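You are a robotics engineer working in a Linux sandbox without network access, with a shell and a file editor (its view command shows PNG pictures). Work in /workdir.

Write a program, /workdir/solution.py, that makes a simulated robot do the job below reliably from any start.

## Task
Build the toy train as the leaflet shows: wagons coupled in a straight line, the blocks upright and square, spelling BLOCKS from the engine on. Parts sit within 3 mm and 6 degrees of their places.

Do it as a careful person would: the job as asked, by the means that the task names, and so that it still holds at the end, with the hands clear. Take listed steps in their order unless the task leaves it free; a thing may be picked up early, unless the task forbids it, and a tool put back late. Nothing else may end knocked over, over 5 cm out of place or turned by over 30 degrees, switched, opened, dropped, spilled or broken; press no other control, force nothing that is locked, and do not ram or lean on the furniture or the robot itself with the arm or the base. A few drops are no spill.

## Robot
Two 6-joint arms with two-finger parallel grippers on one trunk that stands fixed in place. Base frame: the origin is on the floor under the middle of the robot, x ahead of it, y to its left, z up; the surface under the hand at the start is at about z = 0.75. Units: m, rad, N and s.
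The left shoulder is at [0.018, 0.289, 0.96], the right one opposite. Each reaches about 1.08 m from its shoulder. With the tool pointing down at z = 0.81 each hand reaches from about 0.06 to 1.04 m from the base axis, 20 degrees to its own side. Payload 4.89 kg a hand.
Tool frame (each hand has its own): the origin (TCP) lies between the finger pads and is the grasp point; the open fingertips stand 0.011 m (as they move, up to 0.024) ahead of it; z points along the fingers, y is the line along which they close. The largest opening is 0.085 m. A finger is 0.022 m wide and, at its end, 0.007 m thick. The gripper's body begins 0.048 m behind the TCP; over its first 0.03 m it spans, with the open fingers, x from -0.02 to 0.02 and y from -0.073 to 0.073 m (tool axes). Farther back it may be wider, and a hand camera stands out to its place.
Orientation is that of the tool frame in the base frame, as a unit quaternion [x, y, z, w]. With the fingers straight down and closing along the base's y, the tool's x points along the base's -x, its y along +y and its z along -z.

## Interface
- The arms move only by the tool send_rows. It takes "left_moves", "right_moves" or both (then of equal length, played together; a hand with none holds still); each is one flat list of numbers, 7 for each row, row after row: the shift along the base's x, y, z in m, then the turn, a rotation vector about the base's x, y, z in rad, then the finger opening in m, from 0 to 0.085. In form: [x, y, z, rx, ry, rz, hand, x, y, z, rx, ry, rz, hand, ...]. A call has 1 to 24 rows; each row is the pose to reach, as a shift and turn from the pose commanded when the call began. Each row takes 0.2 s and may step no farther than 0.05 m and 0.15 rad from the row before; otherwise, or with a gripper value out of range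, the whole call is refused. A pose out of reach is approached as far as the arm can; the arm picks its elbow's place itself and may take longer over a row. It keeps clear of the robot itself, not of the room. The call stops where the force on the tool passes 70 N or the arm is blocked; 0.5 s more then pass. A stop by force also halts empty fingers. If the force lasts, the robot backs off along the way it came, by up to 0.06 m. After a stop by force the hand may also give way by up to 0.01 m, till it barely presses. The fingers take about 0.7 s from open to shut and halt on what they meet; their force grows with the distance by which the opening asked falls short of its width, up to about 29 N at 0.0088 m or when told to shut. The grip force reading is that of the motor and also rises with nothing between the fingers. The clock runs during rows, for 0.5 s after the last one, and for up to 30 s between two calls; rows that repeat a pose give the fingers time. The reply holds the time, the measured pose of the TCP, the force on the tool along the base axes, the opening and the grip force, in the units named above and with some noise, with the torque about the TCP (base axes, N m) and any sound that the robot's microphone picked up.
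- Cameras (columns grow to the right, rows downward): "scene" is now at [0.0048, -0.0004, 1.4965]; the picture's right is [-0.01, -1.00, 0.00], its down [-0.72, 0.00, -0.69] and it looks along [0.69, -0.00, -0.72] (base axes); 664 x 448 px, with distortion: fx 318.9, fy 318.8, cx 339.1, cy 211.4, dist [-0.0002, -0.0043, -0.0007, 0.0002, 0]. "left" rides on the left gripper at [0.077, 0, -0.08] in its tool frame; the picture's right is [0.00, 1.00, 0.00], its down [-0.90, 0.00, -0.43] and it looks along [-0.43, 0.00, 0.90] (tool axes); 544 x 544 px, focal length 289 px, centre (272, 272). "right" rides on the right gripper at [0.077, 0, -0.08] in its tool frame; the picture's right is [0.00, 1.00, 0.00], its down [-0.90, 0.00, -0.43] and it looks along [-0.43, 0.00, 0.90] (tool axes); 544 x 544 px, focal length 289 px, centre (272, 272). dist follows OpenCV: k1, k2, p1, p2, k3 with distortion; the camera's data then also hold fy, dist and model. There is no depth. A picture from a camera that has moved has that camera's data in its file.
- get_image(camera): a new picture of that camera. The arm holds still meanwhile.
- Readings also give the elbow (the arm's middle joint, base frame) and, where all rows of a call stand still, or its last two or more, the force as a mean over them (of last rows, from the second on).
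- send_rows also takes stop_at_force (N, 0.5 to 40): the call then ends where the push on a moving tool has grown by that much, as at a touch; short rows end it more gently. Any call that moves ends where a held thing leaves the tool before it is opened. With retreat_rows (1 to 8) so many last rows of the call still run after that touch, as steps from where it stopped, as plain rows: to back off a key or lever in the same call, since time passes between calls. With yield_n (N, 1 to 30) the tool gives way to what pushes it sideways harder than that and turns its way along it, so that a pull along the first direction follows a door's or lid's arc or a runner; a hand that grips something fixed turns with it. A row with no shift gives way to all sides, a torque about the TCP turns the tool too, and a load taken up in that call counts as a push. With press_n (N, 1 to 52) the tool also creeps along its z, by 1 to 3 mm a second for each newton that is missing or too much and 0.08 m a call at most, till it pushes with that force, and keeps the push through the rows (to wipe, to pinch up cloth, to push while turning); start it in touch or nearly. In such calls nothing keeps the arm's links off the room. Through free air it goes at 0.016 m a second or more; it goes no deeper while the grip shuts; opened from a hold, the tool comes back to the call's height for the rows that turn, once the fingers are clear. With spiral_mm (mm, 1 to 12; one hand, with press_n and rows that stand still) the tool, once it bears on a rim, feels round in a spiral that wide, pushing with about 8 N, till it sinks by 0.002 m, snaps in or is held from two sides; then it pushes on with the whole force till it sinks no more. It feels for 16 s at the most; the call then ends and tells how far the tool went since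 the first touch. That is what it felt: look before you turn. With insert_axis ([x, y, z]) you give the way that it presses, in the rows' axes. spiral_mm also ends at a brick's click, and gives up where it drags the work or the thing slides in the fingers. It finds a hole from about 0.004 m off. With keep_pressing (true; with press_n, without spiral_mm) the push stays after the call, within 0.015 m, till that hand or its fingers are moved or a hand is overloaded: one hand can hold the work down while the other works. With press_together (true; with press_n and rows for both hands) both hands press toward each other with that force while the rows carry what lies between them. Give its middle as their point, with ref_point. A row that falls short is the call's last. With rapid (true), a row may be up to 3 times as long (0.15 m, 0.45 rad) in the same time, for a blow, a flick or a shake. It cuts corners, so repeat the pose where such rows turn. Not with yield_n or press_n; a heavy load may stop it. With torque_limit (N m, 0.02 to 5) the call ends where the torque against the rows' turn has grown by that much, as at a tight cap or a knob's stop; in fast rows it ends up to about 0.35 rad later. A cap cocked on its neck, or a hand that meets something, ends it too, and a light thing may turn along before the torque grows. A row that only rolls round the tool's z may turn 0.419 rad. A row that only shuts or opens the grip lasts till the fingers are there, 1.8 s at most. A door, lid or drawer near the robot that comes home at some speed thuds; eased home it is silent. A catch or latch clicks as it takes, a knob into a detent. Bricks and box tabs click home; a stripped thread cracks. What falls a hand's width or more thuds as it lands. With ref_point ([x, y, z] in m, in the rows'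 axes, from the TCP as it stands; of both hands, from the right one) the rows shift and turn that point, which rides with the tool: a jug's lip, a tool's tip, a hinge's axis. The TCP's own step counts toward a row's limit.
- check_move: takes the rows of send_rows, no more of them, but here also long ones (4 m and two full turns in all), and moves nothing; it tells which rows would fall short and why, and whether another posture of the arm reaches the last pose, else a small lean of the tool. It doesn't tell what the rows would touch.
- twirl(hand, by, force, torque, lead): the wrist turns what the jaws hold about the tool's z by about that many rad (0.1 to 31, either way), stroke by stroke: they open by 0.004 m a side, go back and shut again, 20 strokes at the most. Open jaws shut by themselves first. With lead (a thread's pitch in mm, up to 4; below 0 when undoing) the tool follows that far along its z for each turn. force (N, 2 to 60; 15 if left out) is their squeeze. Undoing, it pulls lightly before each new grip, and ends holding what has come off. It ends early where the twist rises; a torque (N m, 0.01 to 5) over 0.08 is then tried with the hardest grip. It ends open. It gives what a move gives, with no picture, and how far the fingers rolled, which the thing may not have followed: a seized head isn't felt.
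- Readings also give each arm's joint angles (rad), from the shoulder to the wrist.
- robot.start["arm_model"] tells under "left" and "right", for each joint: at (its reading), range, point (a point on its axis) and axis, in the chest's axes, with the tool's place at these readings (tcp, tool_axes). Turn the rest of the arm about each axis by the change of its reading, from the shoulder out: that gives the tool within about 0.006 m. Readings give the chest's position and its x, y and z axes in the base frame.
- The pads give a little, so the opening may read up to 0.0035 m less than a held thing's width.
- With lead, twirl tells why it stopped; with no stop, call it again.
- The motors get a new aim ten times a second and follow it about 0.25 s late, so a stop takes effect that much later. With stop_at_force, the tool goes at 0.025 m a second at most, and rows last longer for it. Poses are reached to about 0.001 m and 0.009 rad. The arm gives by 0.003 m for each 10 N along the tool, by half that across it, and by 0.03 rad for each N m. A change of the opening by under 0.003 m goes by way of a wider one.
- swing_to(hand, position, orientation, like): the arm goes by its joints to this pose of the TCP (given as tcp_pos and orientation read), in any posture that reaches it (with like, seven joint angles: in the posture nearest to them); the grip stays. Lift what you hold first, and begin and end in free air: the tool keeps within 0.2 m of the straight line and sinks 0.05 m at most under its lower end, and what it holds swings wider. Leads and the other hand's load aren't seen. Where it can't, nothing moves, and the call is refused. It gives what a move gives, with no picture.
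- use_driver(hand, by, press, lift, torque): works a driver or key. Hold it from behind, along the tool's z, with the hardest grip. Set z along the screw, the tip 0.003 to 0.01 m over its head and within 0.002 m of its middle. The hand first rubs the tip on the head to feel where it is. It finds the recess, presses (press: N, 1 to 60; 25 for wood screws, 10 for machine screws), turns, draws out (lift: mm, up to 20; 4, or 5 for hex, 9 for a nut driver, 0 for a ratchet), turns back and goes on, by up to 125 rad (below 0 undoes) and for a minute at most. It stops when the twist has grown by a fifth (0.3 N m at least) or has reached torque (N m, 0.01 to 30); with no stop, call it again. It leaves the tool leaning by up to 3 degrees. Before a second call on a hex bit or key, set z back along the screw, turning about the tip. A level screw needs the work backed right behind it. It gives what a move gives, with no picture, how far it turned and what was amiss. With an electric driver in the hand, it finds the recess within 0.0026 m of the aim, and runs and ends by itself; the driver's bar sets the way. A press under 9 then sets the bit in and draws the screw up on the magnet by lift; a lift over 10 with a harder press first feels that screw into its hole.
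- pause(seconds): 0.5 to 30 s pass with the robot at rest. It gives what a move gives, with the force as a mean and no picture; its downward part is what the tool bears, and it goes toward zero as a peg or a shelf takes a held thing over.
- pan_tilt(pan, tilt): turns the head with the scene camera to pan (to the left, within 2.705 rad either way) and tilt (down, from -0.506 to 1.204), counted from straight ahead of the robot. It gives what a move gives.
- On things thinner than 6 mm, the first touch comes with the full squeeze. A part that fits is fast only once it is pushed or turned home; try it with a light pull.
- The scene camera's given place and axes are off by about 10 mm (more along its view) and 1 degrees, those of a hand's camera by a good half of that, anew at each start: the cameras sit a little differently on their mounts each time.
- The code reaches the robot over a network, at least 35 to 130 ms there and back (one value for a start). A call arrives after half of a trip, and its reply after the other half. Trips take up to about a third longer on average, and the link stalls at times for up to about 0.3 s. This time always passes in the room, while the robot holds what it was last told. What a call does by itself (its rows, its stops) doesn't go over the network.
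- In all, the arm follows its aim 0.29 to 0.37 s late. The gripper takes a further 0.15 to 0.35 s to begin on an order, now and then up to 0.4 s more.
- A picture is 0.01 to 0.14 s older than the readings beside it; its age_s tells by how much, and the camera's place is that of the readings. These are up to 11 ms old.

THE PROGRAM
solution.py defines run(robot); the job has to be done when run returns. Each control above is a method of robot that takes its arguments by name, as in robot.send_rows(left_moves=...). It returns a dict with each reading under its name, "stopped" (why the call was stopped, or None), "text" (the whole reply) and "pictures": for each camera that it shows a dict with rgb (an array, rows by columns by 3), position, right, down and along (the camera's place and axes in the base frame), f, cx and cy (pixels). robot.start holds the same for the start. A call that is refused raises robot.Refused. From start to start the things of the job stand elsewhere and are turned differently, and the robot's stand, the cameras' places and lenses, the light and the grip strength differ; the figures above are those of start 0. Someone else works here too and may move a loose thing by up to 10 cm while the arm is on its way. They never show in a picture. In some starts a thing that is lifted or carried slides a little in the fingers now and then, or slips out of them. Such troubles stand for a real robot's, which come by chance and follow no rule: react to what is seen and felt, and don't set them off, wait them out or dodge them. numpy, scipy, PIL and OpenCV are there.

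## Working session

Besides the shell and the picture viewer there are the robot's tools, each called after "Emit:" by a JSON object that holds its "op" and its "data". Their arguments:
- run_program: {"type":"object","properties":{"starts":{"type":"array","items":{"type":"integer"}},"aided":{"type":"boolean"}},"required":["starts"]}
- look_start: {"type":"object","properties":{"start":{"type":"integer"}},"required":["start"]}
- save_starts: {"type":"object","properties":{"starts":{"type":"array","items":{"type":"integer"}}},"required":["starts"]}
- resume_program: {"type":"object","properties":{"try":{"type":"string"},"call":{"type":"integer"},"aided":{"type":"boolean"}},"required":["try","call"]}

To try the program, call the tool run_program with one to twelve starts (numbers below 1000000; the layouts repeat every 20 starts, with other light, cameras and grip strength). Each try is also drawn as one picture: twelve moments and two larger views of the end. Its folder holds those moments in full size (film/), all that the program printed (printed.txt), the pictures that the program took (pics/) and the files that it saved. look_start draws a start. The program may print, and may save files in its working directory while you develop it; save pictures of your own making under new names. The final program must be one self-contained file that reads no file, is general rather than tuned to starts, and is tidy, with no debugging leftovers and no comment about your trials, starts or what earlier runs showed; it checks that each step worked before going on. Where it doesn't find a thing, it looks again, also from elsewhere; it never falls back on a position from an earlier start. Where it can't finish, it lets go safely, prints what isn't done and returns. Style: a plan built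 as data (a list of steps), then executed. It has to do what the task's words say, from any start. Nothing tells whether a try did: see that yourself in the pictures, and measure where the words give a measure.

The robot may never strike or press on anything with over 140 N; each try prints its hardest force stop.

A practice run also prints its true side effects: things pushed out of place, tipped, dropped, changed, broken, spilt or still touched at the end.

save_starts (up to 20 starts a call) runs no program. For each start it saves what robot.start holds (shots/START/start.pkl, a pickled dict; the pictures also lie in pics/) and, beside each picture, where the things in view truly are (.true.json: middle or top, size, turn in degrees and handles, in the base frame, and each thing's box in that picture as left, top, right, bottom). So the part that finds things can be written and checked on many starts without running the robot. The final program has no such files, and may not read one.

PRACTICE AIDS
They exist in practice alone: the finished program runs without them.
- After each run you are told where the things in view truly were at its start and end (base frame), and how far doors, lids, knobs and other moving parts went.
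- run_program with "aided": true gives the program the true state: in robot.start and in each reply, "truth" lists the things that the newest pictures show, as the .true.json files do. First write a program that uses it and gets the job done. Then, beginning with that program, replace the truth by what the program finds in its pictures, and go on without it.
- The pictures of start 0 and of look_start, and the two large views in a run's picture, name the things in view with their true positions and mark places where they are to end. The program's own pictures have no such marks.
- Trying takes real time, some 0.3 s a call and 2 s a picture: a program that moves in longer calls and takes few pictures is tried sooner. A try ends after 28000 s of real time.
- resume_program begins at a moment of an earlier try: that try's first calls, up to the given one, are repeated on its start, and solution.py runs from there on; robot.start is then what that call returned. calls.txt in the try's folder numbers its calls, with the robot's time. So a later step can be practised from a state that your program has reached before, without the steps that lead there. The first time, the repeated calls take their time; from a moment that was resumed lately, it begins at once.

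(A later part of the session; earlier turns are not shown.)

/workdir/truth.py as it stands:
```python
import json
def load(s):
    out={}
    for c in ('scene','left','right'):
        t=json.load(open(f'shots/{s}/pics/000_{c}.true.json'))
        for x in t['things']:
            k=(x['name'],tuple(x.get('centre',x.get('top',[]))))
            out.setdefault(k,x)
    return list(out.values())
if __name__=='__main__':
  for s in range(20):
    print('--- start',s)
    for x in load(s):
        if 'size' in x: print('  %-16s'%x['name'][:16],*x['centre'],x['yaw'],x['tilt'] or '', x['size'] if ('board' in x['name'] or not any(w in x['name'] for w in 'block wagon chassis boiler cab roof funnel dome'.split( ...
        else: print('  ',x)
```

```bash
cd /workdir && cat src/d_scene.py
```

```text
# ---------------------------------------------------------------- what is where

TABLE = 0.75
# The room kept free for the furniture, as boxes of (low, high) corners in the board's frame.
# The open case is its inside and three walls; their y counts from where the case begins.
CASE = np.array([[(-0.28, 0, -0.1), (0.45, 0.55, 0.19)], [(-0.28, 0, -0.1), (0.45, 0.02, 0.211)],
                 [(-0.28, 0, -0.1), (-0.17, 0.55, 0.211)], [(0.17, 0, -0.1), (0.45, 0.55, 0.211)]])
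LEAFLET = np.array([[(0.214, -0.31, -0.1), (0.45, 0.25, 0.275)]])
LEAFLET_LEAN = 27 * DEG
SLIDES = grid(np.arange(-18, 19, 3), np.arange(-18, 19, 3), [0], [0], [0], (-10, -5, 0, 5, 10))
SHIFTS = grid(*[np.arange(-16, 17, 4)] * 3, [0], [0], [0])
TUMBLES = [np.eye(3)] + [turn(tilt * DEG * turn(bearing * DEG * UP)[0])
                         for tilt in (20, 40) for bearing in range(0, 360, 45)]


def gap_to(points, solids):
    """The least distance from some points to some placed solids; negative inside."""
    gap, middle = 0.03, points.mean(0)
    spread = np.linalg.norm(points - middle, axis=1).max()
    for solid, T in solids:
        centre = apply(T, solid.centre)
        if np.linalg.norm(centre - middle) < spread + solid.radius + gap:
            near = points[np.square(points - centre).sum(1) < (solid.radius + max(gap, 0)) ** 2]
            if len(near):
                gap = min(gap, solid.distance((near - T[:3, 3]) @ T[:3, :3]).min())
    return gap


def gap_to_boxes(points, boxes):
    """How far each point is from the nearest of some upright boxes; negative inside."""
    beyond = np.maximum(boxes[:, :1] - points, points - boxes[:, 1:])
    return (np.linalg.norm(np.maximum(beyond, 0), axis=2) + np.minimum(beyond.max(2), 0)).min(0)


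def distinct(shape, poses, most=3):
    """Some poses without those that repeat an earlier one, and with only so many at one place."""
    kept = []
    for T in poses:
        near = [twist for twist in (twist_between(shape, T, P) for P in kept) if np.linalg.norm(twist[:3]) < 30]
        if len(near) < most and all(np.abs(twist[3:]).max() > 25 for twist in near):
            kept.append(T)
    return kept


class Scene:
    """The poses of the board and the parts, kept up to date from pictures."""

    def __init__(self, board):
        self.board = board
        self.case = BOARD_HALF[1] + 0.012       # the y at which the case begins
        self.poses = {}
        self.seats = {}                 # for each part on a peg, the vehicle and its pose on it

    def centre(self, name):
        return apply(self.poses[name], SHAPES[name].centre)

    def host_of(self, name):
        return self.seats[name][0] if name in self.seats else None

    def load(self, name, T):
        """The poses of the parts on a vehicle's pegs, if it stood at T."""
        return {rider: T @ seat for rider, (host, seat) in self.seats.items() if host == name}

    def put(self, name, T, host=None):
        """Note a part's pose, and the vehicle that carries it; its own load goes along."""
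        self.poses.update({name: T, **self.load(name, T)})
        self.seats.pop(name, None)
        if host:
            self.seats[name] = (host, inverse(self.poses[host]) @ T)

    def forget(self, name):
        for part in (name, *self.load(name, np.eye(4))):
            self.poses.pop(part, None)
        self.seats.pop(name, None)

    def around(self, name, T, reach=0.25):
        """The solids of the other parts near a part at T."""
        return [piece for other, P in {**self.poses, **self.load(name, T)}.items()
                if other != name and np.linalg.norm(P[:3, 3] - T[:3, 3]) < reach
                for piece in placed(SHAPES[other], P)]

    def topmost(self, name):
        """The part that has to come off first if this one is to be lifted; itself if it is free."""
        feet = {other: apply(T, RING if SHAPES[other] is WAGON else SHAPES[other].centre)
                for other, T in self.poses.items()}
        while True:
            del feet[name]
            solids = placed(SHAPES[name], self.poses[name])
            above = [other for other, foot in feet.items() if cast(foot, -UP[None], solids)[0][0] >= 0]
            if not above:
                return name
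            name = above[-1]

    def ground(self, points):
        """The height of the board or the table under each point."""
        local = apply(inverse(self.board), points)
        return self.board[2, 3] - BOARD_THICKNESS * (np.abs(local[..., :2]) > BOARD_HALF).any(-1)

    def grounded(self, shape, T):
        """A pose raised or lowered until the part touches the ground."""
        points = apply(T, np.vstack([shape.vertices, shape.skin]))
        return shifted(T, (self.ground(points) - points[:, 2]).max() * UP)

    def levelled(self, shape, T):
        """The nearest pose in which a part lies flat on the ground."""
        ups = [R[2] for R in (np.eye(3), *shape.rests)]
        up = T[2, :3]
        if shape.symmetry == 0:
            ups = [np.r_[unit(up[:2]) * np.hypot(*u[:2]), u[2]] for u in ups]
        elif shape.symmetry > 1:
            ups = np.vstack([np.eye(3), -np.eye(3)])
        up = T[:3, :3] @ max(ups, key=lambda u: u @ up)
        return self.grounded(shape, turned_about(T, apply(T, shape.centre), turn(swing(up, UP))))

    def flat_poses(self, shape, T):
        """Flat poses for a part seen roughly at T; a round one looks much alike in all of them."""
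        yield self.levelled(shape, T)
        for R in (np.eye(3), *shape.rests) if shape.symmetry == 0 else ():
            for yaw in range(0, 360 if abs(R[2, 2]) < 0.9 else 1, 30):
                yield self.grounded(shape, level(*apply(T, shape.centre), yaw * DEG) @ resting(shape, R))

    def lies_flat(self, name):
        shape, T = SHAPES[name], self.poses[name]
        return np.abs(twist_between(shape, T, self.levelled(shape, T))).max() < 0.3

    def furniture_gap(self, points):
        """How far each point is from the case and from the leaflet, which leans back."""
        local = apply(inverse(self.board), points)
        upright = local - np.outer(local[:, 2] * np.tan(LEAFLET_LEAN), (1, 0, 0))
        return np.minimum(gap_to_boxes(local - (0, self.case, 0), CASE), gap_to_boxes(upright, LEAFLET))

    def measure_case(self, views):
        """Find where the pale foot of the clear case begins on the table."""
        ys = np.arange(BOARD_HALF[1] + 0.008, BOARD_HALF[1] + 0.08, MM)
        points = apply(self.board, grid(ys, np.linspace(-0.12, 0.12, 25), [-BOARD_THICKNESS])[:, [1, 0, 2]])
        starts = []
        for view in nearest_views(views, points.mean(0), 4):
            uv = view.project(points)
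            shown = sample(view.clear, uv).reshape(len(ys), -1).all(0)
            wooden = (view.evidence("table", uv) + view.evidence("wood", uv)).reshape(len(ys), -1)
            if shown.sum() > 8 and apply(inverse(self.board), view.eye)[1] < ys[0] - 0.03:
                pale = np.median(wooden[:, shown], axis=1) < 0.5
                starts.append(ys[-1 - np.argmin(pale[::-1])] if not pale.all() else ys[0])
        if starts:
            self.case = np.median(starts)

    def settle(self, name, T, views):
        """Fit a part from a rough pose, both lying flat and leaning; the better one with its score."""
        shape = SHAPES[name]
        T = fit(shape, T, views, self.around(name, T), LOOSE, (9, 7, 6, 5, 4, 3))
        others, on_ground = self.around(name, T), self.grounded(shape, T)
        flats = [fit(shape, P, views, others, STANDING, (4, 3, 2, 1.5)) for P in self.flat_poses(shape, T)]
        leaning = fit(shape, T, views, others, LEANING, (3, 2, 1.5),
                      on_ground if T[2, 3] - on_ground[2, 3] < 5 * MM else T)
        unsupported = min(abs(self.grounded(shape, leaning)[2, 3] - leaning[2, 3]),
                          max(0.0, gap_to(apply(leaning, shape.skin), others)))
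        rated = [((judge(shape, P, views, others) or 0) + bonus, P)
                 for bonus, P in [(0.04, flat) for flat in flats] + [(-15 * unsupported, leaning)]]
        return max(rated, key=lambda item: item[0])

    def track(self, name, views):
        """Refit a part where it is believed to be: True, False, or None if the pictures do not tell."""
        shape, T = SHAPES[name], self.poses[name]
        host, others = self.host_of(name), self.around(name, T)
        T = fit(shape, T, views, others, STILL if host or self.lies_flat(name) else LEANING, (6, 4, 3, 2, 1.5))
        score = judge(shape, T, views, others)
        if score is None:
            return None
        if (score < SURE or shape.symmetry == 0) and not host:
            again, moved = self.settle(name, best_twist(shape, T, views, others, SLIDES)[1], views)
            if again > score + 0.12:
                if shape.symmetry > 1 and np.abs(twist_between(shape, T, moved)).max() > 8:
                    return False            # it may have toppled too, so it has to be found anew
                score, T = again, moved
        if score >= SEEN:
            self.put(name, T, host)
            return True
        return None if host and (score > GONE or self.topmost(name) != name) else False

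    def overhead(self, views, near=None):
        """A map of the whole work place, or of the surroundings of a point."""
        if near is None:
            return Overhead(views, self.board, (-0.42, -0.68), (0.3, 0.52))
        middle = apply(inverse(self.board), near)[:2]
        return Overhead(views, self.board, middle - 0.24, middle + 0.24)

    def taken(self, overhead, counts):
        """The cells of a map that the furniture and some solids of the known parts cover."""
        taken = self.furniture_gap(apply(overhead.frame, overhead.cells)) < 0.016
        taken = np.uint8(taken).reshape(overhead.size)
        for name, T in self.poses.items():
            for solid in filter(counts, SHAPES[name].solids):
                body = apply(inverse(overhead.frame) @ T, solid.vertices)
                corners = ((body[:, :2] - overhead.low) / overhead.CELL).round().astype(np.int32)[:, ::-1]
                cv2.fillConvexPoly(taken, cv2.convexHull(corners.copy()), 1)
        return taken > 0

    def lying_poses(self, shape, rests, overhead, count):
        """Rough poses in which a part may lie on the ground."""
        for T in distinct(shape, guesses(shape, rests, overhead, self.taken(overhead, bool)))[:count]:
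            views = nearest_views(overhead.views, apply(T, shape.centre), 5)
            yield self.grounded(shape, best_twist(shape, self.grounded(shape, T), views, [], SLIDES)[1])

    def tumbled_poses(self, shape, rests, overhead):
        """Rough poses in which a part may lie on or against other parts."""
        taken = self.taken(overhead, lambda solid: solid.paint == shape.solids[0].paint and not shape.is_vehicle)
        rated = []
        for floor in (0.012, 0.036, 0.064):
            for T in distinct(shape, guesses(shape, rests, overhead, taken, floor))[:3]:
                views = nearest_views(overhead.views, apply(T, shape.centre), 3)
                rated += [best_twist(shape, T @ turned_about(np.eye(4), shape.centre, R), views, [], SHIFTS)
                          for R in TUMBLES]
        yield from distinct(shape, [T for _, T in sorted(rated, key=lambda item: -item[0])], 6)[:10]

    def rough_poses(self, shape, overhead, tumbled):
        """Where to try a shape: on the ground first, and if it may have tumbled, anywhere."""
        usual = [np.eye(3)] if shape.is_vehicle else [np.eye(3), *shape.rests]
        yield from self.lying_poses(shape, usual, overhead, 8)
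        if tumbled:
            for R in shape.rests if shape.is_vehicle else ():
                yield from self.lying_poses(shape, [R], overhead, 3)
            yield from self.tumbled_poses(shape, usual, overhead)

    def find(self, name, overhead, tumbled):
        """Search the pictures for a part and note the pose that fits best, if any does."""
        shape, best = SHAPES[name], (SEEN, None, [])
        for count, T in enumerate(self.rough_poses(shape, overhead, tumbled)):
            views = nearest_views(overhead.views, apply(T, shape.centre), 5)
            score, T = self.settle(name, T, views)
            bodies = [(solid, P) for other, P in self.poses.items() for solid in SHAPES[other].solids[:1]]
            if score > best[0] and gap_to(apply(T, shape.skin), bodies) > -4 * MM:
                best = (score, T, views)
            if best[0] > SURE and count >= shape.is_vehicle:
                break
        _, T, views = best
        if T is None:
            return
        if shape.marking:
            T = self.settle(name, which_way_up(shape, T, views, self.around(name, T)), views)[1]
        if shape.symmetry == 0:
            T = T @ level(0, 0, 0, np.arctan2(T[2, 1], T[2, 0]))
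        if shape.two_sided:
            T = max(shape.twins(T), key=lambda P: P[2, 2])
        self.put(name, T)

    def calibrate(self, views, arms, reaches):
        """Fit the cameras' mounts, the table's height, the board and the known parts together."""
        names = list(self.poses)
        things = [(BOARD, STANDING)] + [(SHAPES[n], STANDING if self.lies_flat(n) else LEANING) for n in names]
        hands = [arm.name for arm in arms]
        for reach in reaches:
            poses = [self.board] + [self.poses[n] for n in names]
            normal = block_diag(*[stiffness((6, 6, 6, 0.7, 0.7, 0.7))] * len(arms),
                                *[prior for _, prior in things], 1.0)
            pull = np.zeros(len(normal))
            pull[-1] = (TABLE + BOARD_THICKNESS - self.board[2, 3]) / MM
            for k, (name, (shape, _), T) in enumerate(zip([None, *names], things, poses)):
                others = self.around(name, T, 0.25 if name else 1.0)
                for view in views:
                    error, weight, of_part, of_camera = edge_terms(view, shape, T, others, reach)
                    slopes = np.c_[of_camera, of_part, of_part[:, 2]]
                    index = np.r_[6 * hands.index(view.hand) + np.arange(6), 6 * (len(arms) + k) + np.arange(6), -1]
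                    normal[np.ix_(index, index)] += slopes.T @ (slopes * weight[:, None])
                    pull[index] += slopes.T @ (weight * error)
            change = np.linalg.solve(normal, pull)
            twists = change[:-1].reshape(-1, 6)
            for arm, twist in zip(arms, twists):
                arm.mount = arm.mount @ pose(twist[:3] * MM, turn(twist[3:] * DEG))
            poses = [shifted(twisted(shape, T, twist), change[-1] * MM * UP)
                     for (shape, _), T, twist in zip(things, poses, twists[len(arms):])]
            self.board = level(*poses[0][:3, 3], yaw_of(poses[0]))
            self.poses.update(zip(names, poses[1:]))
            for view in views:
                view.pose = view.given @ arms[hands.index(view.hand)].mount
        for view in views:
            view.mask_hand()
```

```bash
cd /workdir && cat runs/021_start223/log.txt | cut -c1-190 | grep -v '^  look' | head -120
```

```text
   find chassis False 4s 4 0.92 ([0.7938, 0.2196, 0.7789], -0.3, [0.0, -0.0, 1.0])
   find wagon 1 False 5s 4 0.88 ([0.8453, -0.0898, 0.7789], -24.2, [0.0, -0.0, 1.0])
   find wagon 2 False 4s 4 0.83 ([0.8473, -0.4431, 0.7786], -94.9, [-0.03, -0.02, 1.0])
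   find block B False 1s 4 0.9 ([0.7363, -0.2011, 0.7769], 65.3, [-0.0, -0.0, 1.0])
   find block L False 2s 4 0.75 ([0.6401, -0.0581, 0.7769], 2.5, [0.0, 0.0, 1.0])
   find block O False 2s 4 0.89 ([0.8205, -0.2321, 0.7769], 24.0, [0.0, -0.0, 1.0])
   find block C False 1s 4 0.89 ([0.9489, 0.3227, 0.7769], 57.0, [0.0, -0.0, 1.0])
   find block K False 2s 4 0.84 ([0.9096, -0.2981, 0.7769], 66.0, [0.0, -0.0, 1.0])
   find block S False 1s 4 0.77 ([0.6857, -0.567, 0.7679], 38.1, [0.0, -0.0, 1.0])
   find cab False 2s 4 0.92 ([0.665, 0.1456, 0.7819], 52.6, [-0.0, -0.0, 1.0])
   find boiler False 2s 2 0.84 ([0.6651, 0.2815, 0.7759], 70.8, [0.0, -0.0, 1.0])
   find roof False 1s 2 0.97 ([0.833, 0.3147, 0.7669], 13.6, [-0.0, 0.0, 1.0])
   find funnel False 4s 16 0.92 ([0.917, 0.041, 0.7749], -158.8, [0.0, -0.0, 1.0])
   find dome False 4s 16 0.95 ([0.7408, 0.3225, 0.7699], 34.8, [0.0, 0.0, 1.0])
PICK chassis right cost 82.8 STAGE [0.801 0.056 0.794] tilts 45 45 at [0.7937 0.2196 0.7793]
   track chassis True [0.91] [ 0.7 -0.6 -0.  -0.   0.   0.1] 1
   approach err [ 0.6 -0.9  1.2] [-0.1 -0.3 -0.3]
   approach err [ 1.2  0.7 -0. ] [-0.1  0.4  0.3]
   fingers -0.0040 -> 0.0100 [0.2, 0.2, -0.5]
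   grasped off [ 0.6  0.9 -0.5  0.3 -0.  -0. ]
   grip chassis [0.92] [ 0.4 -0.3  0.9  0.6  0.1  0.2] w 0.01
 PUT
   grip chassis [0.95] [ 0.1  0.  -0.  -0.  -0.2  0.1] w 0.01
   send err 3.6 right t=119 z 0.8062 F [-1.8  0.2 -1.1] w 0.01 stopped in row 16 (right hand): the force on the tool changed by as much as
   release; off [-0.1  2.   0.2 -0.2 -0.1  0.3]
   fingers 0.0280 -> 0.0281 [0.6, -0.2, 0.0]
   track chassis True [0.95] [-0.3  1.7 -0.  -0.   0.  -0. ] 1
PICK chassis right cost 66.9 STAGE [0.799 0.073 0.807] tilts 0 32 at [0.7868 0.0714 0.7937]
   track chassis True [0.94] [ 0.4 -0.6 -0.   0.   0.  -0. ] 1
   approach err [0.5 0.  0.1] [-0.2  0.1  0.4]
   approach err [ 0.7 -1.3  0.5] [-0.2  0.1 -0.1]
   fingers 0.0020 -> 0.0162 [-1.2, -0.4, -0.8]
   grasped off [-0.4  1.3  0.7 -0.  -0.  -0.1]
   grip chassis [0.94] [-0.   0.1  0.2 -1.3 -0.1 -0.1] w 0.0162
 PUT
   grip chassis [0.95] [-0.   0.  -0.   0.   0.2 -0.1] w 0.0162
   send err 2.2 right t=144 z 0.8255 F [ 0.7 -0.9  3.1] w 0.0162 
   release; off [ 0.2  0.  -0.8  0.1  0.  -0.3]
   fingers 0.0340 -> 0.0342 [0.6, 0.3, 0.1]
   track chassis True [0.94] [-0.4  0.1 -0.   0.   0.  -0.2] 1
!! stand chassis: practice topple of chassis
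RECOVER {'thoroughly': False}
   track wagon 1 True [0.86] [ 0.3 -0.2  0.   0.   0.  -0. ] 3
   track wagon 2 True [0.82] [ 0.5 -1.4 -0.  -0.2 -0.2 -0.2] 1
   track block B True [0.92] [ 0.4 -0.1  0.   0.  -0.   0. ] 1
   track block L True [0.76] [ 0.3 -0.2 -0.   0.   0.  -0.2] 3
   track block O True [0.96] [ 0.4 -0.3  0.   0.  -0.  -0.1] 2
   track block C True [0.92] [ 0.  -0.  -0.  -0.   0.   0.1] 1
   track block K True [0.87] [ 0.3 -0.4  0.   0.  -0.  -0.1] 2
   track cab True [0.86] [ 0.1  0.2 -0.  -0.  -0.   0.2] 3
   track boiler True [0.84] [ 0.5 -0.4 -0.  -0.   0.   0.5] 2
   track roof True [0.97] [ 0.3  0.3  0.  -0.   0.   0.1] 2
   track funnel True [0.86, 0.87, 0.87, 0.29, 0.26, 0.42, 0.38, 0.38, 0.26, 0.29, 0.21, 0.21, 0.32, 0.21, 0.29, 0.45, 0.87] [ 0.4 -0.1  0.  -0.   0.   0. ] 3
   track dome True [0.94, 0.94, 0.95, 0.31, 0.33, 0.61, 0.57, 0.63, 0.69, 0.77, 0.54, 0.52, 0.61, 0.31, 0.25, 0.29, 0.94] [ 0.2 -0.1 -0.  -0.  -0.   0. ] 1
   find chassis True 12s 24 0.93 ([0.7872, 0.0849, 0.7963], 44.8, [0.0, -0.85, -0.53])
PICK block L right cost 2.4 STAGE [ 0.728 -0.305  0.759] tilts 0 0 at [ 0.6404 -0.0584  0.7773]
   track block L True [0.92] [ 0.   0.3  0.   0.   0.  -0. ] 1
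   approach err [1.  0.5 1.1] [-0.2  0.  -0.4]
   approach err [ 0.4 -0.3  0. ] [0.3 0.  0.1]
   fingers 0.0220 -> 0.0361 [0.0, -0.5, -0.3]
   grasped off [-0.2  0.4  0.1  0.   0.3  0.1]
   grip block L [0.98] [-0.6 -0.2  1.1  0.   0.6 -0.1] w 0.0361
 PUT
   grip block L [0.97] [-0.1  0.   0.  -0.2 -0.1  0.1] w 0.0361
   release; off [-0.6  0.7 -0.2 -0.  -0.  -0. ]
   fingers 0.0540 -> 0.0537 [0.3, 0.0, -0.1]
   track block L True [0.93] [-0.7  0.4  0.  -0.  -0.   0.3] 1
PICK chassis right cost 142.4 STAGE [ 0.475 -0.018  0.798] tilts 59 59 at [0.7872 0.0849 0.7963]
   track chassis True [0.81] [ 0.4 -2.1 -0.  -0.   0.   0.5] 1
   approach err [ 0.3 -0.5  0.8] [0.1 0.1 0. ]
   approach err [-0.7  1.1 -0.3] [0.1 0.1 0. ]
   fingers 0.0360 -> 0.0503 [0.2, 1.1, -0.5]
   grasped off [-0.  -0.5 -1.3  0.2 -0.   0. ]
   grip chassis [0.92] [-0.2 -0.3  2.2  0.6 -0.5 -0.1] w 0.0503
 PUT
   grip chassis [0.72, 0.74, 0.94] [ 2.2  0.   5.  -0.3  2.3 -0. ] w 0.0503
   send err 2.0 right t=231 z 0.7998 F [-0.5 -0.3 -0.6] w 0.0503 stopped in row 16 (right hand): the force on the tool changed by as much as
   release; off [ 0.5  1.  -1.2  0.3 -0.3  0. ]
   fingers 0.0680 -> 0.0685 [0.4, -0.1, -0.7]
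   track chassis True [0.78] [ 0.2  0.3 -0.   0.  -0.  -0.3] 1
PICK chassis right cost 95.0 arrives tilts 62 60 at [ 0.4874 -0.0054  0.7873]
!! stand chassis: the right arm has no clear way
RECOVER {'thoroughly': False}
   fingers 0.0845 -> 0.0845 [0.3, 0.0, 0.2]
   track chassis True [0.89] [ 1.4  0.1 -0.   0.  -0.  -0. ] 3
   track wagon 1 True [0.85] [ 0.3  0.3  0.   0.   0.  -0.1] 1
   track block B True [0.88] [ 0.1  0.1  0.   0.  -0.   0. ] 1
   track block O True [0.84] [ 0.2  0.   0.  -0.   0.   0. ] 1
   track block K True [0.8] [ 0.1 -0.   0.  -0.   0.  -0.1] 1
   track cab True [0.95] [-0.1  0.5 -0.  -0.   0.   0. ] 2
PICK chassis right cost 94.8 arrives tilts 62 60 at [ 0.4888 -0.0052  0.7872]
!! stand chassis: the right arm has no clear way
RECOVER {'thoroughly': True}
   fingers 0.1005 -> 0.0845 [0.5, -0.1, 0.4]
   track chassis True [0.8] [ 0.3 -0.5 -0.  -0.   0.   0.1] 3
   track wagon 1 True [0.87] [-0.6 -0.2 -0.  -0.  -0.   0.1] 4
   track wagon 2 True [0.83] [-0.6  1.4  0.2  0.2  0.3  0.4] 4
   track block B True [0.91] [-0.5 -0.1 -0.  -0.   0.   0.1] 4
   track block L True [0.89] [ 0.2 -0.4 -0.  -0.  -0.   0. ] 4
   track block O True [0.87] [-0.5  0.  -0.  -0.  -0.   0.1] 4
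   track block C True [0.89] [ 0.1  0.2 -0.  -0.  -0.  -0.1] 4
   track block K True [0.81] [-0.3  0.3  0.  -0.  -0.  -0.1] 4
   track block S True [0.77] [ 0.1 -0.   0.  -0.  -0.   0.1] 4
   track cab True [0.92] [ 0.1 -0.7  0.  -0.  -0.  -0.1] 4
   track boiler True [0.86] [-0.4  0.4 -0.  -0.  -0.  -0.5] 4
   track roof True [0.97] [-0.2 -0.1 -0.   0.  -0.   0.1] 4
   track funnel True [0.9, 0.9, 0.9, 0.23, 0.34, 0.36, 0.36, 0.34, 0.24, 0.23, 0.25, 0.28, 0.24, 0.22, 0.26, 0.46, 0.9] [-0.4  0.1 -0.  -0.  -0.   0. ] 4
   track dome True [0.95, 0.95, 0.95, 0.51, 0.54, 0.57, 0.61, 0.61, 0.65, 0.65, 0.57, 0.59, 0.58, 0.52, 0.48, 0.39, 0.95] [ 0.   0.2 -0.   0.  -0.   0. ] 4
   track chassis True [0.9] [-0.1  0.4 -0.   0.  -0.  -0.1] 3
   track wagon 1 True [0.83] [ 0.7  0.3  0.   0.   0.  -0. ] 1
   track block B True [0.88] [0.4 0.  0.  0.  0.  0. ] 1
   track block O True [0.79] [ 0.3  0.   0.  -0.   0.  -0. ] 1
   track block K True [0.82] [ 0.5 -0.   0.  -0.   0.  -0.2] 2
   track cab True [0.93] [ 0.2  0.7 -0.  -0.   0.   0.1] 2
PICK chassis right cost 94.8 arrives tilts 62 60 at [ 0.489  -0.0053  0.7872]
!! stand chassis: the right arm has no clear way
RECOVER {'thoroughly': False}
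   fingers 0.1005 -> 0.0845 [0.3, -0.3, -0.1]
   track chassis True [0.89] [-0.  0. -0.  0. -0. -0.] 3
   track wagon 1 True [0.83] [ 0.2 -0.1  0.   0.   0.  -0. ] 1
```

```bash
cd /workdir && cat dev/lib.py && cat dev/t20.py && cat dev/t5.py && cat dev/f.py && grep -n '!!\|PICK' runs/021_start251/log.txt | cut -c1-170 && grep -n '!!\|PICK' runs/021_start241/log.txt | cut -c1-170 && grep -n '!!\|PICK' runs/021_start220/log.txt | cut -c1-170
```

```text
import os,sys,pickle,time,glob
os.chdir('/workdir'); sys.path.insert(0,'/workdir')
for _f in sorted(glob.glob('src/*.py')): exec(compile(open(_f).read(),_f,'exec'))
import truth
PAL={'board':(40,40,90),'table':(90,60,30),'wood':(240,210,150),'white':(255,255,255),'black':(0,0,0),'grey':(128,128,128),'red':(255,0,0),'pink':(255,140,200),'orange':(255,130,0),'yellow':(255,255,0),'green':(0,200,0),'blue':(0,120,255),'purple':(160,0,255)}
def paintmap(v):
    ks=list(v.paints); a=np.argmax([v.paints[k] for k in ks],0); return np.uint8([PAL[k] for k in ks])[a]
def save(name,ims,cols=4,z=1):
    ims=[np.uint8(i) for i in ims]; h=max(i.shape[0] for i in ims); w=max(i.shape[1] for i in ims)
    ims=[np.pad(i,((0,h-i.shape[0]),(0,w-i.shape[1]),(0,0))) for i in ims]
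    while len(ims)%cols: ims.append(ims[0]*0)
    m=np.vstack([np.hstack(ims[i:i+cols]) for i in range(0,len(ims),cols)])
    cv2.imwrite('pics/'+name+'.png',cv2.resize(m[...,::-1],None,fx=z,fy=z,interpolation=cv2.INTER_AREA))
class FakeArm:
    def __init__(s,n): s.name=n; s.mount=np.eye(4)
KEY={'pink':'block B','orange':'block L','yellow':'block O','green':'block C','blue':'block K','purple':'block S'}
def keyof(n):
    if 'peg block' in n: return KEY[n.split()[0]]
    for k in ('chassis','wagon','boiler','cab','roof','funnel','dome'):
        if k in n: return k
def compare(sc,things):
    out=[]
    for x in things:
        k=keyof(x['name']) if 'size' in x else None
        if not k: continue
        ns=[n for n in sc.poses if n.startswith(k)]
        if not ns: out.append(k+' MISSING'); continue
        def mid(n):
            v=SHAPES[n].vertices; return apply(sc.poses[n],(v.min(0)+v.max(0))/2)
        n=min(ns,key=lambda n:np.linalg.norm(mid(n)-x['centre'])); T=sc.poses[n]; sym=SHAPES[n].symmetry
        d=(mid(n)-x['centre'])/MM; tilt=angle_between(T[:3,2],UP)/DEG
        dy=wrapped(yaw_of(T)/DEG-x['yaw'],360/sym) if sym and tilt<45 else 0
        bad=np.linalg.norm(d)>1.8 or abs(dy)>2 or abs(tilt-x['tilt'])>2
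        out.append(('!! ' if bad else '')+'%s %s y%.1f t%.0f/%d'%(n,d.round(1),dy,tilt,x['tilt']))
    return out
def draw(v,items,z=1):
    im=cv2.resize(np.uint8(v.image),None,fx=z,fy=z,interpolation=cv2.INTER_CUBIC)
    for i,(sh,T) in enumerate(items):
        oth=[p for j,(s2,T2) in enumerate(items) if j!=i and s2 is not BOARD for p in placed(s2,T2)]
        P,n,_=contour(v,sh,T,oth)
        for p in v.project(apply(T,P)): cv2.circle(im,tuple(np.round(p*z+(z-1)/2).astype(int)),0 if z<2 else 1,(0,255,0),-1)
    return im
def looks(run):
    out=[]
    with open(f'runs/{run}/looks.pkl','rb') as f:
        while True:
            try: out.append(pickle.load(f))
            except EOFError: return out
def toview(p):
    g=p['given']; v=View(dict(rgb=cv2.imdecode(p['image'],1),f=289.0,cx=272,cy=272,position=g[:3,3],right=g[:3,0],down=g[:3,1],along=g[:3,2]),p['hand'],float(np.clip(p['width'],0,.085)),inverse(g)@p['pose'])
    v.classify(p['colour']); return v
def colour_features(image,ref): return log_ratios(image,ref)@FEATURES
exec(open('/workdir/dev/lib.py').read())
np.set_printoptions(suppress=True,linewidth=200,precision=3)
class R: start=pickle.load(open('shots/0/start.pkl','rb'))
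for n in ('chassis','wagon 1'):
    H,W,C=grips(SHAPES[n]); k=C>50; print(n,len(H),[(int(round(np.arctan2(h[1,2],-h[2,2])/DEG)),float(round(c,1))) for h,c in zip(H[k],C[k]) if h[0,1]>0])
L=looks('014_start109'); p=L[232]
_j=judge; S=[]
def judge(*a):
    r=_j(*a); S.append(r and round(r,2)); return r
for idx,near in ((range(217+1,230),None),(range(230,233),p['focus'])):
    sc=Scene(p['board']); sc.poses=dict(p['poses']); sc.seats=dict(p['seats']); sc.case=p['case']
    views=[toview(L[i]) for i in idx]; t=time.time(); S.clear(); sc.find('wagon 2',sc.overhead(views,near),True)
    print(S,time.time()-t); print(sc.poses.get('wagon 2'))
arms=[Arm(R,n) for n in ('left','right')]; pl=Planner(sc,arms); pl.line=p['line']; pl.fixed={'chassis','wagon 1','boiler','cab','roof','funnel','dome'}
goal=sc.poses['wagon 1']@level(.173,0,0)
ims=[draw(v,[(WAGON,sc.poses['wagon 2'])]) for v in views]; save('m',ims,3)
for _ in range(4):
    t=time.time(); m=pl.route('wagon 2',goal)
    if not m: print('no route'); break
    print(m.arm.name,m.cost,m.arrives,m.width,m.target[2,:3],m.target[:3,3],[round(angle_between((T@m.hold)[:3,2],-UP)/DEG) for T in (sc.poses['wagon 2'],m.target)],m.pick.in_the_way,time.time()-t)
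    sc.put('wagon 2',m.target)
    if m.arrives: break
exec(open('/workdir/dev/lib.py').read())
# planning only, from the true poses of each layout
class R:
    Refused=KeyError
    def __init__(s,st): s.start=st
BOARDS=pickle.load(open('dev/boards.pkl','rb')); BOARDS[10]=BOARDS[10]+[0,.05]
def true_scene(s):
    tr=truth.load(s); st=pickle.load(open(f'shots/{s}/start.pkl','rb'))
    door=[x for x in tr if 'left door' in x['name']]
    b=BOARDS[s]
    sc=Scene(level(*b,.759)); w=0; sc.case=door[0]['centre'][1]-b[1]-.011 if door else .461
    for x in tr:
        k=keyof(x['name']) if 'size' in x else None
        if not k: continue
        if k=='wagon':
            w+=1; k='wagon %d'%w
            if w>2: continue
        sh=SHAPES[k]; mid=(sh.vertices.min(0)+sh.vertices.max(0))/2; Rm=turn(x['yaw']*DEG*UP)
        if x['tilt']>45: Rm=Rm@LYING
        T=pose(x['centre']-Rm@mid,Rm)
        if 0<x['tilt']<45:
            c=np.array(x['centre']); q=c[:2]-b; e=np.abs(q)-BOARD_HALF; d=np.zeros(3); i=np.argmax(e); d[i]=np.sign(q[i])
            T=turned_about(T,c,turn(np.cross(UP,d)*x['tilt']*DEG))
        sc.poses[k]=sc.grounded(sh,T)
    return st,sc
if __name__=='__main__':
  for s in map(int,sys.argv[1:]):
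    st,sc=true_scene(s); B=Builder(R(st)); B.scene=sc; B.planner=Planner(sc,B.arms); t=time.time(); B.planner.choose_line(); log=[]
    def pick(name,m):
        tp=angle_between((sc.poses[name]@m.hold)[:3,2],-UP)/DEG; tq=angle_between((m.target@m.hold)[:3,2],-UP)/DEG
        log.append('%s%s:%s %.0f%s'%('' if m.arrives else '*',name.split()[-1],m.arm.name[0],m.cost,'(%.0f,%.0f)'%(tp,tq) if tp+tq>1 else ''))
        a=m.arm; a.opening=m.pick.opening
        for o in B.arms:
            if o is not a: o.aim=o.home
        T=shifted(sc.poses[name]@m.hold,HOVER*UP); B.planner.way(a,T); a.aim=T; a.held=name; a.opening=0; a.grip=inverse(m.hold); a.reply=dict(a.reply); a.reply[a.name+'_width']=m.width
    def put(m,step=None):
        a=m.arm; T=shifted(m.target@m.hold,((step.entry*MM if step else 0)+.035)*UP); B.planner.way(a,T); a.aim=shifted(m.target@m.hold,HOVER*UP)
        sc.put(a.held,m.target,step.host if step and step.action=='mount' else None); a.held=None; a.opening=m.put.opening; a.reply[a.name+'_width']=.085
    def recover(**k):
        for a in B.arms: a.held=None
        raise RuntimeError
    B.pick,B.put,B.recover=pick,put,recover; B.search=lambda n:None
    try:
        B.inspect=lambda st:setattr(B,'inspected',True); B.carry_out(PLAN)
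        for st in PLAN[-2:]:
            m=B.planner.transfer(st.part,sc.poses[st.part],[(0,shifted(B.goal(st),(.003,0,0)))],{}); log.append('slide %s'%(m and '%.1f'%m.cost))
    except RuntimeError: log.append('FAIL')
    print(s,len(sc.poses),'line',B.planner.line[:2,3].round(2),'%.0fs'%(time.time()-t),' '.join(log),flush=True)
import sys,re
for l in sys.stdin: print(re.sub(r' (?!\*)[^ ]+:[lr] [0-6](\(\d+,\d+\))?(?= |$)','',l.rstrip()))
27:!! stand chassis: practice topple of chassis
42:PICK wagon 2 right cost 3.7 STAGE [ 0.531 -0.015  0.75 ] tilts 0 0 at [ 0.6586 -0.0158  0.7792]
53:!! stand chassis: the right arm stopped in row 11 (right hand): the held thing left the tool; the commanded pose is now the measured one
67:PICK wagon 2 right cost 3.1 STAGE [ 0.531 -0.015  0.75 ] tilts 8 0 at [ 0.5834 -0.0157  0.7748]
84:PICK cab left cost 21.4 STAGE [0.621 0.345 0.759] tilts 45 45 at [0.7047 0.4359 0.7821]
101:PICK chassis left cost 0.1 arrives tilts 0 0 at [0.7613 0.1903 0.779 ]
118:PICK boiler left cost 0.8 arrives tilts 0 0 at [0.9358 0.2234 0.7761]
119:!! mount boiler: the left arm has no clear way
129:PICK boiler left cost 0.7 arrives tilts 0 0 at [0.9358 0.223  0.7761]
151:PICK cab left cost 2.0 arrives tilts 8 8 at [0.6216 0.3451 0.782 ]
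173:PICK funnel left cost 0.1 arrives tilts 0 0 at [0.6812 0.2819 0.7751]
184:!! mount funnel: practice drop of funnel
202:PICK dome left cost 0.1 arrives tilts 0 0 at [0.687  0.204  0.7701]
27:PICK chassis right cost 83.0 STAGE [ 0.414 -0.057  0.785] tilts 45 45 at [0.7295 0.0143 0.7792]
44:PICK chassis right cost 66.9 STAGE [ 0.414 -0.053  0.798] tilts 0 32 at [ 0.4136 -0.0358  0.7846]
61:!! stand chassis: the chassis did not stay where it was put
76:PICK dome left cost 1.8 STAGE [0.636 0.206 0.759] tilts 0 0 at [0.6881 0.2045 0.7702]
27:PICK chassis right cost 82.0 STAGE [ 0.471 -0.085  0.784] tilts 45 45 at [ 0.7014 -0.1152  0.7789]
44:PICK chassis right cost 66.9 STAGE [ 0.471 -0.088  0.797] tilts 0 32 at [ 0.4714 -0.1061  0.7841]
61:!! stand chassis: the chassis did not stay where it was put
76:PICK funnel left cost 2.2 STAGE [0.756 0.21  0.759] tilts 0 0 at [0.6813 0.1293 0.7748]
82:!! stand chassis: the fingers did not close on the funnel
99:PICK funnel left cost 1.3 STAGE [0.756 0.195 0.759] tilts 0 0 at [0.7151 0.0707 0.7747]
```

```bash
cd /workdir && export OMP_NUM_THREADS=1 OPENBLAS_NUM_THREADS=1 && sed -n 40,130p runs/021_start251/log.txt | cut -c1-200; sed -n 76,100p runs/021_start220/log.txt | cut -c1-200; head -30 runs/021_start251/calls.txt | cut -c1-200; ls runs/021_start251
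```

```text
   track dome True [0.87, 0.87, 0.86, 0.27, 0.28, 0.36, 0.59, 0.51, 0.52, 0.61, 0.54, 0.48, 0.56, 0.53, 0.21, 0.24, 0.9] [ 0.4  0.2 -0.   0.  -0.  -0. ] 2
   find chassis True 2s 4 0.89 ([0.7615, 0.1902, 0.779], -90.0, [0.0, -0.0, 1.0])
PICK wagon 2 right cost 3.7 STAGE [ 0.531 -0.015  0.75 ] tilts 0 0 at [ 0.6586 -0.0158  0.7792]
  look 15 right t=117
   track wagon 2 True [0.89] [ 0.3  0.1  0.  -0.  -0.   0. ] 1
   approach err [-1.3 -0.2  0. ] [ 0.1 -0.  -0.4]
   approach err [ 0.2 -0.2  0.4] [ 0.1 -0.   0.1]
   fingers 0.0360 -> 0.0501 [1.1, 0.3, 0.6]
   grasped off [-0.1 -0.   0.6  0.  -0.   0.1]
   grip wagon 2 [0.89] [-0.2  0.1 -0.2  0.2 -0.2  0.2] w 0.0501
  look 16 right t=125
 PUT
   send err 1.2 right t=129 z 0.8421 F [0.6 0.3 0. ] w 0.036 stopped in row 11 (right hand): the held thing left the tool; the commanded
!! stand chassis: the right arm stopped in row 11 (right hand): the held thing left the tool; the commanded pose is now the measured one
RECOVER {'thoroughly': False}
  look 17 right t=135
  look 18 right t=139
  look 19 right t=143
   track chassis True [0.87] [-0.3  0.1 -0.   0.  -0.  -0.2] 1
   track wagon 1 True [0.74] [-0.3  0.3 -0.  -0.  -0.   0.2] 1
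   track block O True [0.88] [-0.1  0.2 -0.  -0.   0.  -0.1] 1
   track block C True [0.79] [-0.1 -0.2 -0.  -0.   0.  -0.1] 1
   track block S True [0.8] [-0.1  0.3 -0.  -0.   0.  -0.1] 1
   track boiler True [0.74] [-0.1  0.4  0.  -0.   0.   0. ] 1
   track funnel True [0.82, 0.84, 0.84, 0.29, 0.13, 0.16, 0.22, 0.34, 0.44, 0.32, 0.24, 0.18, 0.2, 0.36, 0.38, 0.61, 0.83] [-0.1  0.1  0.  -0.   0.   0. ] 1
   track dome None [None] [0. 0. 0. 0. 0. 0.] 1
   find wagon 2 True 3s 4 0.84 ([0.5834, -0.0157, 0.7748], -66.6, [0.0, 0.14, 0.99])
PICK wagon 2 right cost 3.1 STAGE [ 0.531 -0.015  0.75 ] tilts 8 0 at [ 0.5834 -0.0157  0.7748]
  look 20 right t=153
   track wagon 2 True [0.89] [-0.1 -0.1  0.3 -0.  -0.5 -0. ] 1
   approach err [-0.1  0.1 -0.8] [ 0.2  0.3 -0. ]
   approach err [0.7 0.1 0.7] [ 0.2 -0.1  0.1]
   fingers 0.0360 -> 0.0500 [-0.1, 0.1, -1.0]
   grasped off [-0.2  0.8  0.6 -0.2  0.1  0. ]
   grip wagon 2 [0.92] [ 0.1  0.1  0.4 -0.3 -0.5  0.2] w 0.05
  look 21 right t=161
 PUT
   grip wagon 2 [0.89] [-0.   0.  -0.   0.2 -0.   0. ] w 0.05
  look 22 right t=164
   send err 3.0 right t=168 z 0.7834 F [ 0.1  0.8 -0.2] w 0.05 stopped in row 16 (right hand): the force on the tool changed by as much as
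   release; off [-0.2  0.   0.   0.1 -0.3 -0.1]
   fingers 0.0680 -> 0.0680 [0.4, 0.8, 0.2]
  look 23 right t=171
   track wagon 2 True [0.86] [-0.5  0.1 -0.  -0.  -0.   0.1] 1
PICK cab left cost 21.4 STAGE [0.621 0.345 0.759] tilts 45 45 at [0.7047 0.4359 0.7821]
  look 24 left t=185
   track cab True [0.94] [ 0.2  0.3  0.  -0.   0.  -0.1] 1
   approach err [-0.4  0.8  0.3] [ 0.2 -0.1  0.1]
   approach err [-0.2 -0.3  0.7] [-0.2  0.4 -0. ]
   fingers 0.0280 -> 0.0420 [0.2, 0.6, 1.1]
   grasped off [ 0.3  0.2  0.1 -0.3  0.3 -0.3]
   grip cab [0.92] [ 0.4 -0.1  0.3 -0.   0.8 -0.2] w 0.042
  look 25 left t=193
 PUT
   grip cab [0.92] [ 0.2 -0.1 -0.2 -0.2 -0.3  0. ] w 0.042
  look 26 left t=196
   send err 3.2 left t=200 z 0.7916 F [ 0.5 -0.5  1. ] w 0.042 stopped in row 16 (left hand): the force on the tool changed by as much as 
   release; off [ 0.2  0.4  0.2 -0.  -0.2 -0.4]
   fingers 0.0600 -> 0.0596 [-0.7, 0.8, -0.6]
  look 27 left t=203
   track cab True [0.91] [ 0.6  0.1  0.  -0.   0.  -0.4] 1
PICK chassis left cost 0.1 arrives tilts 0 0 at [0.7613 0.1903 0.779 ]
  look 28 left t=206
   track chassis True [0.93] [-0.2 -0.6  0.   0.   0.   0.2] 1
   approach err [-0.2  0.  -0.5] [ 0.1  0.  -0.2]
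   approach err [0.6 0.1 0.1] [0.1 0.  0.3]
   fingers 0.0360 -> 0.0497 [0.1, -0.2, 1.2]
   grasped off [-0.  -0.4  0.4 -0.1 -0.   0.3]
   grip chassis [0.94] [ 0.  -0.2 -0.1  0.1  0.   0.3] w 0.0497
  look 29 left t=214
 PUT
   grip chassis [0.94] [-0.   0.   0.  -0.1 -0.  -0. ] w 0.0497
  look 30 left t=217
   send err 3.3 left t=222 z 0.7941 F [-0.3  0.3  0.4] w 0.0497 stopped in row 16 (left hand): the force on the tool changed by as much as 
   release; off [-0.2  0.3  0.3 -0.1  0.  -0. ]
   fingers 0.0680 -> 0.0680 [0.3, 0.3, 0.5]
  look 31 left t=225
   track chassis True [0.92] [-0.3  0.3  0.   0.  -0.  -0. ] 1
PICK boiler left cost 0.8 arrives tilts 0 0 at [0.9358 0.2234 0.7761]
!! mount boiler: the left arm has no clear way
RECOVER {'thoroughly': False}
   fingers 0.0840 -> 0.0840 [0.6, -0.3, 0.0]
  look 32 left t=235
  look 33 left t=239
  look 34 left t=243
   track block O True [0.83] [-0.  -0.5  0.   0.  -0.  -0. ] 1
   track block C True [0.9] [-0.1 -0.4  0.  -0.   0.  -0.1] 3
   track boiler True [0.77] [ 0.  -0.4  0.   0.   0.  -0.2] 3
   track roof True [0.96] [-0.4 -0.1  0.   0.   0.   0. ] 2
PICK boiler left cost 0.7 arrives tilts 0 0 at [0.9358 0.223  0.7761]
  look 35 left t=248
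PICK funnel left cost 2.2 STAGE [0.756 0.21  0.759] tilts 0 0 at [0.6813 0.1293 0.7748]
  look 23 left t=181
   track funnel True [0.77, 0.49, 0.49, 0.24, 0.21, 0.2, 0.2, 0.27, 0.2, 0.24, 0.13, 0.24, 0.19, 0.25, 0.22, 0.38, 0.77] [ 0.   0.3  0.  -0.   0.   0. ] 1
   approach err [1.1 1.9 1.1] [ 0.1  0.1 -0.2]
   approach err [0.  0.8 0.3] [ 0.1 -0.1  0.3]
   fingers 0.0140 -> 0.0145 [-0.8, 0.3, 0.7]
!! stand chassis: the fingers did not close on the funnel
RECOVER {'thoroughly': False}
  look 24 left t=194
  look 25 left t=197
  look 26 left t=202
   track wagon 1 True [0.87] [-0.2 -0.4 -0.  -0.  -0.   0. ] 3
   track wagon 2 True [0.77] [-0.1 -0.2  0.   0.   0.   0.1] 1
   track block L True [0.83] [ 0.  -0.1  0.   0.   0.  -0. ] 1
   track block C True [0.85] [ 0.   0.  -0.  -0.   0.  -0.1] 3
   track block K None [None] [0. 0. 0. 0. 0. 0.] 1
   track block S True [0.78] [-0.  -0.2  0.   0.  -0.  -0.2] 1
   track cab True [0.92] [-0.1 -0.8  0.  -0.   0.  -0.2] 3
   track boiler True [0.82] [-0.2 -0.1 -0.  -0.   0.  -0.2] 1
   track roof True [0.87] [ 0.1 -0.3 -0.  -0.   0.   0.1] 3
   track funnel False [0.0, 0.0, 0.0, 0.0, 0.0, 0.0, 0.0, 0.0, 0.0, 0.0, 0.0, 0.0, 0.0, 0.0, 0.0, 0.0, 0.0] [0. 0. 0. 0. 0. 0.] 3
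   track dome True [0.86, 0.87, 0.86, 0.51, 0.56, 0.48, 0.57, 0.46, 0.47, 0.54, 0.5, 0.42, 0.51, 0.47, 0.45, 0.37, 0.9] [-0.2 -0.  -0.  -0.  -0.  -0. ] 3
   find funnel True 2s 16 0.85 ([0.7151, 0.0707, 0.7747], -11.2, [0.0, 0.0, 1.0])
PICK funnel left cost 1.3 STAGE [0.756 0.195 0.759] tilts 0 0 at [0.7151 0.0707 0.7747]
  look 27 left t=213
1 3.9 s send_rows
2 6.1 s send_rows
3 6.2 s get_image
4 9.0 s send_rows
5 9.0 s get_image
6 13.6 s send_rows
7 13.6 s get_image
8 18.8 s send_rows
9 20.2 s send_rows
10 20.3 s get_image
11 23.8 s send_rows
12 23.9 s get_image
13 29.0 s send_rows
14 30.7 s send_rows
15 30.7 s get_image
16 34.9 s send_rows
17 38.4 s send_rows
18 38.5 s get_image
19 41.2 s send_rows
20 41.3 s get_image
21 45.9 s send_rows
22 45.9 s get_image
23 51.2 s send_rows
24 52.6 s send_rows
25 52.7 s get_image
26 56.3 s send_rows
27 56.3 s get_image
28 61.6 s send_rows
29 63.2 s send_rows
30 63.2 s get_image
calls.txt
film
film.png
log.txt
looks.pkl
pics
printed.txt
solution.py
```

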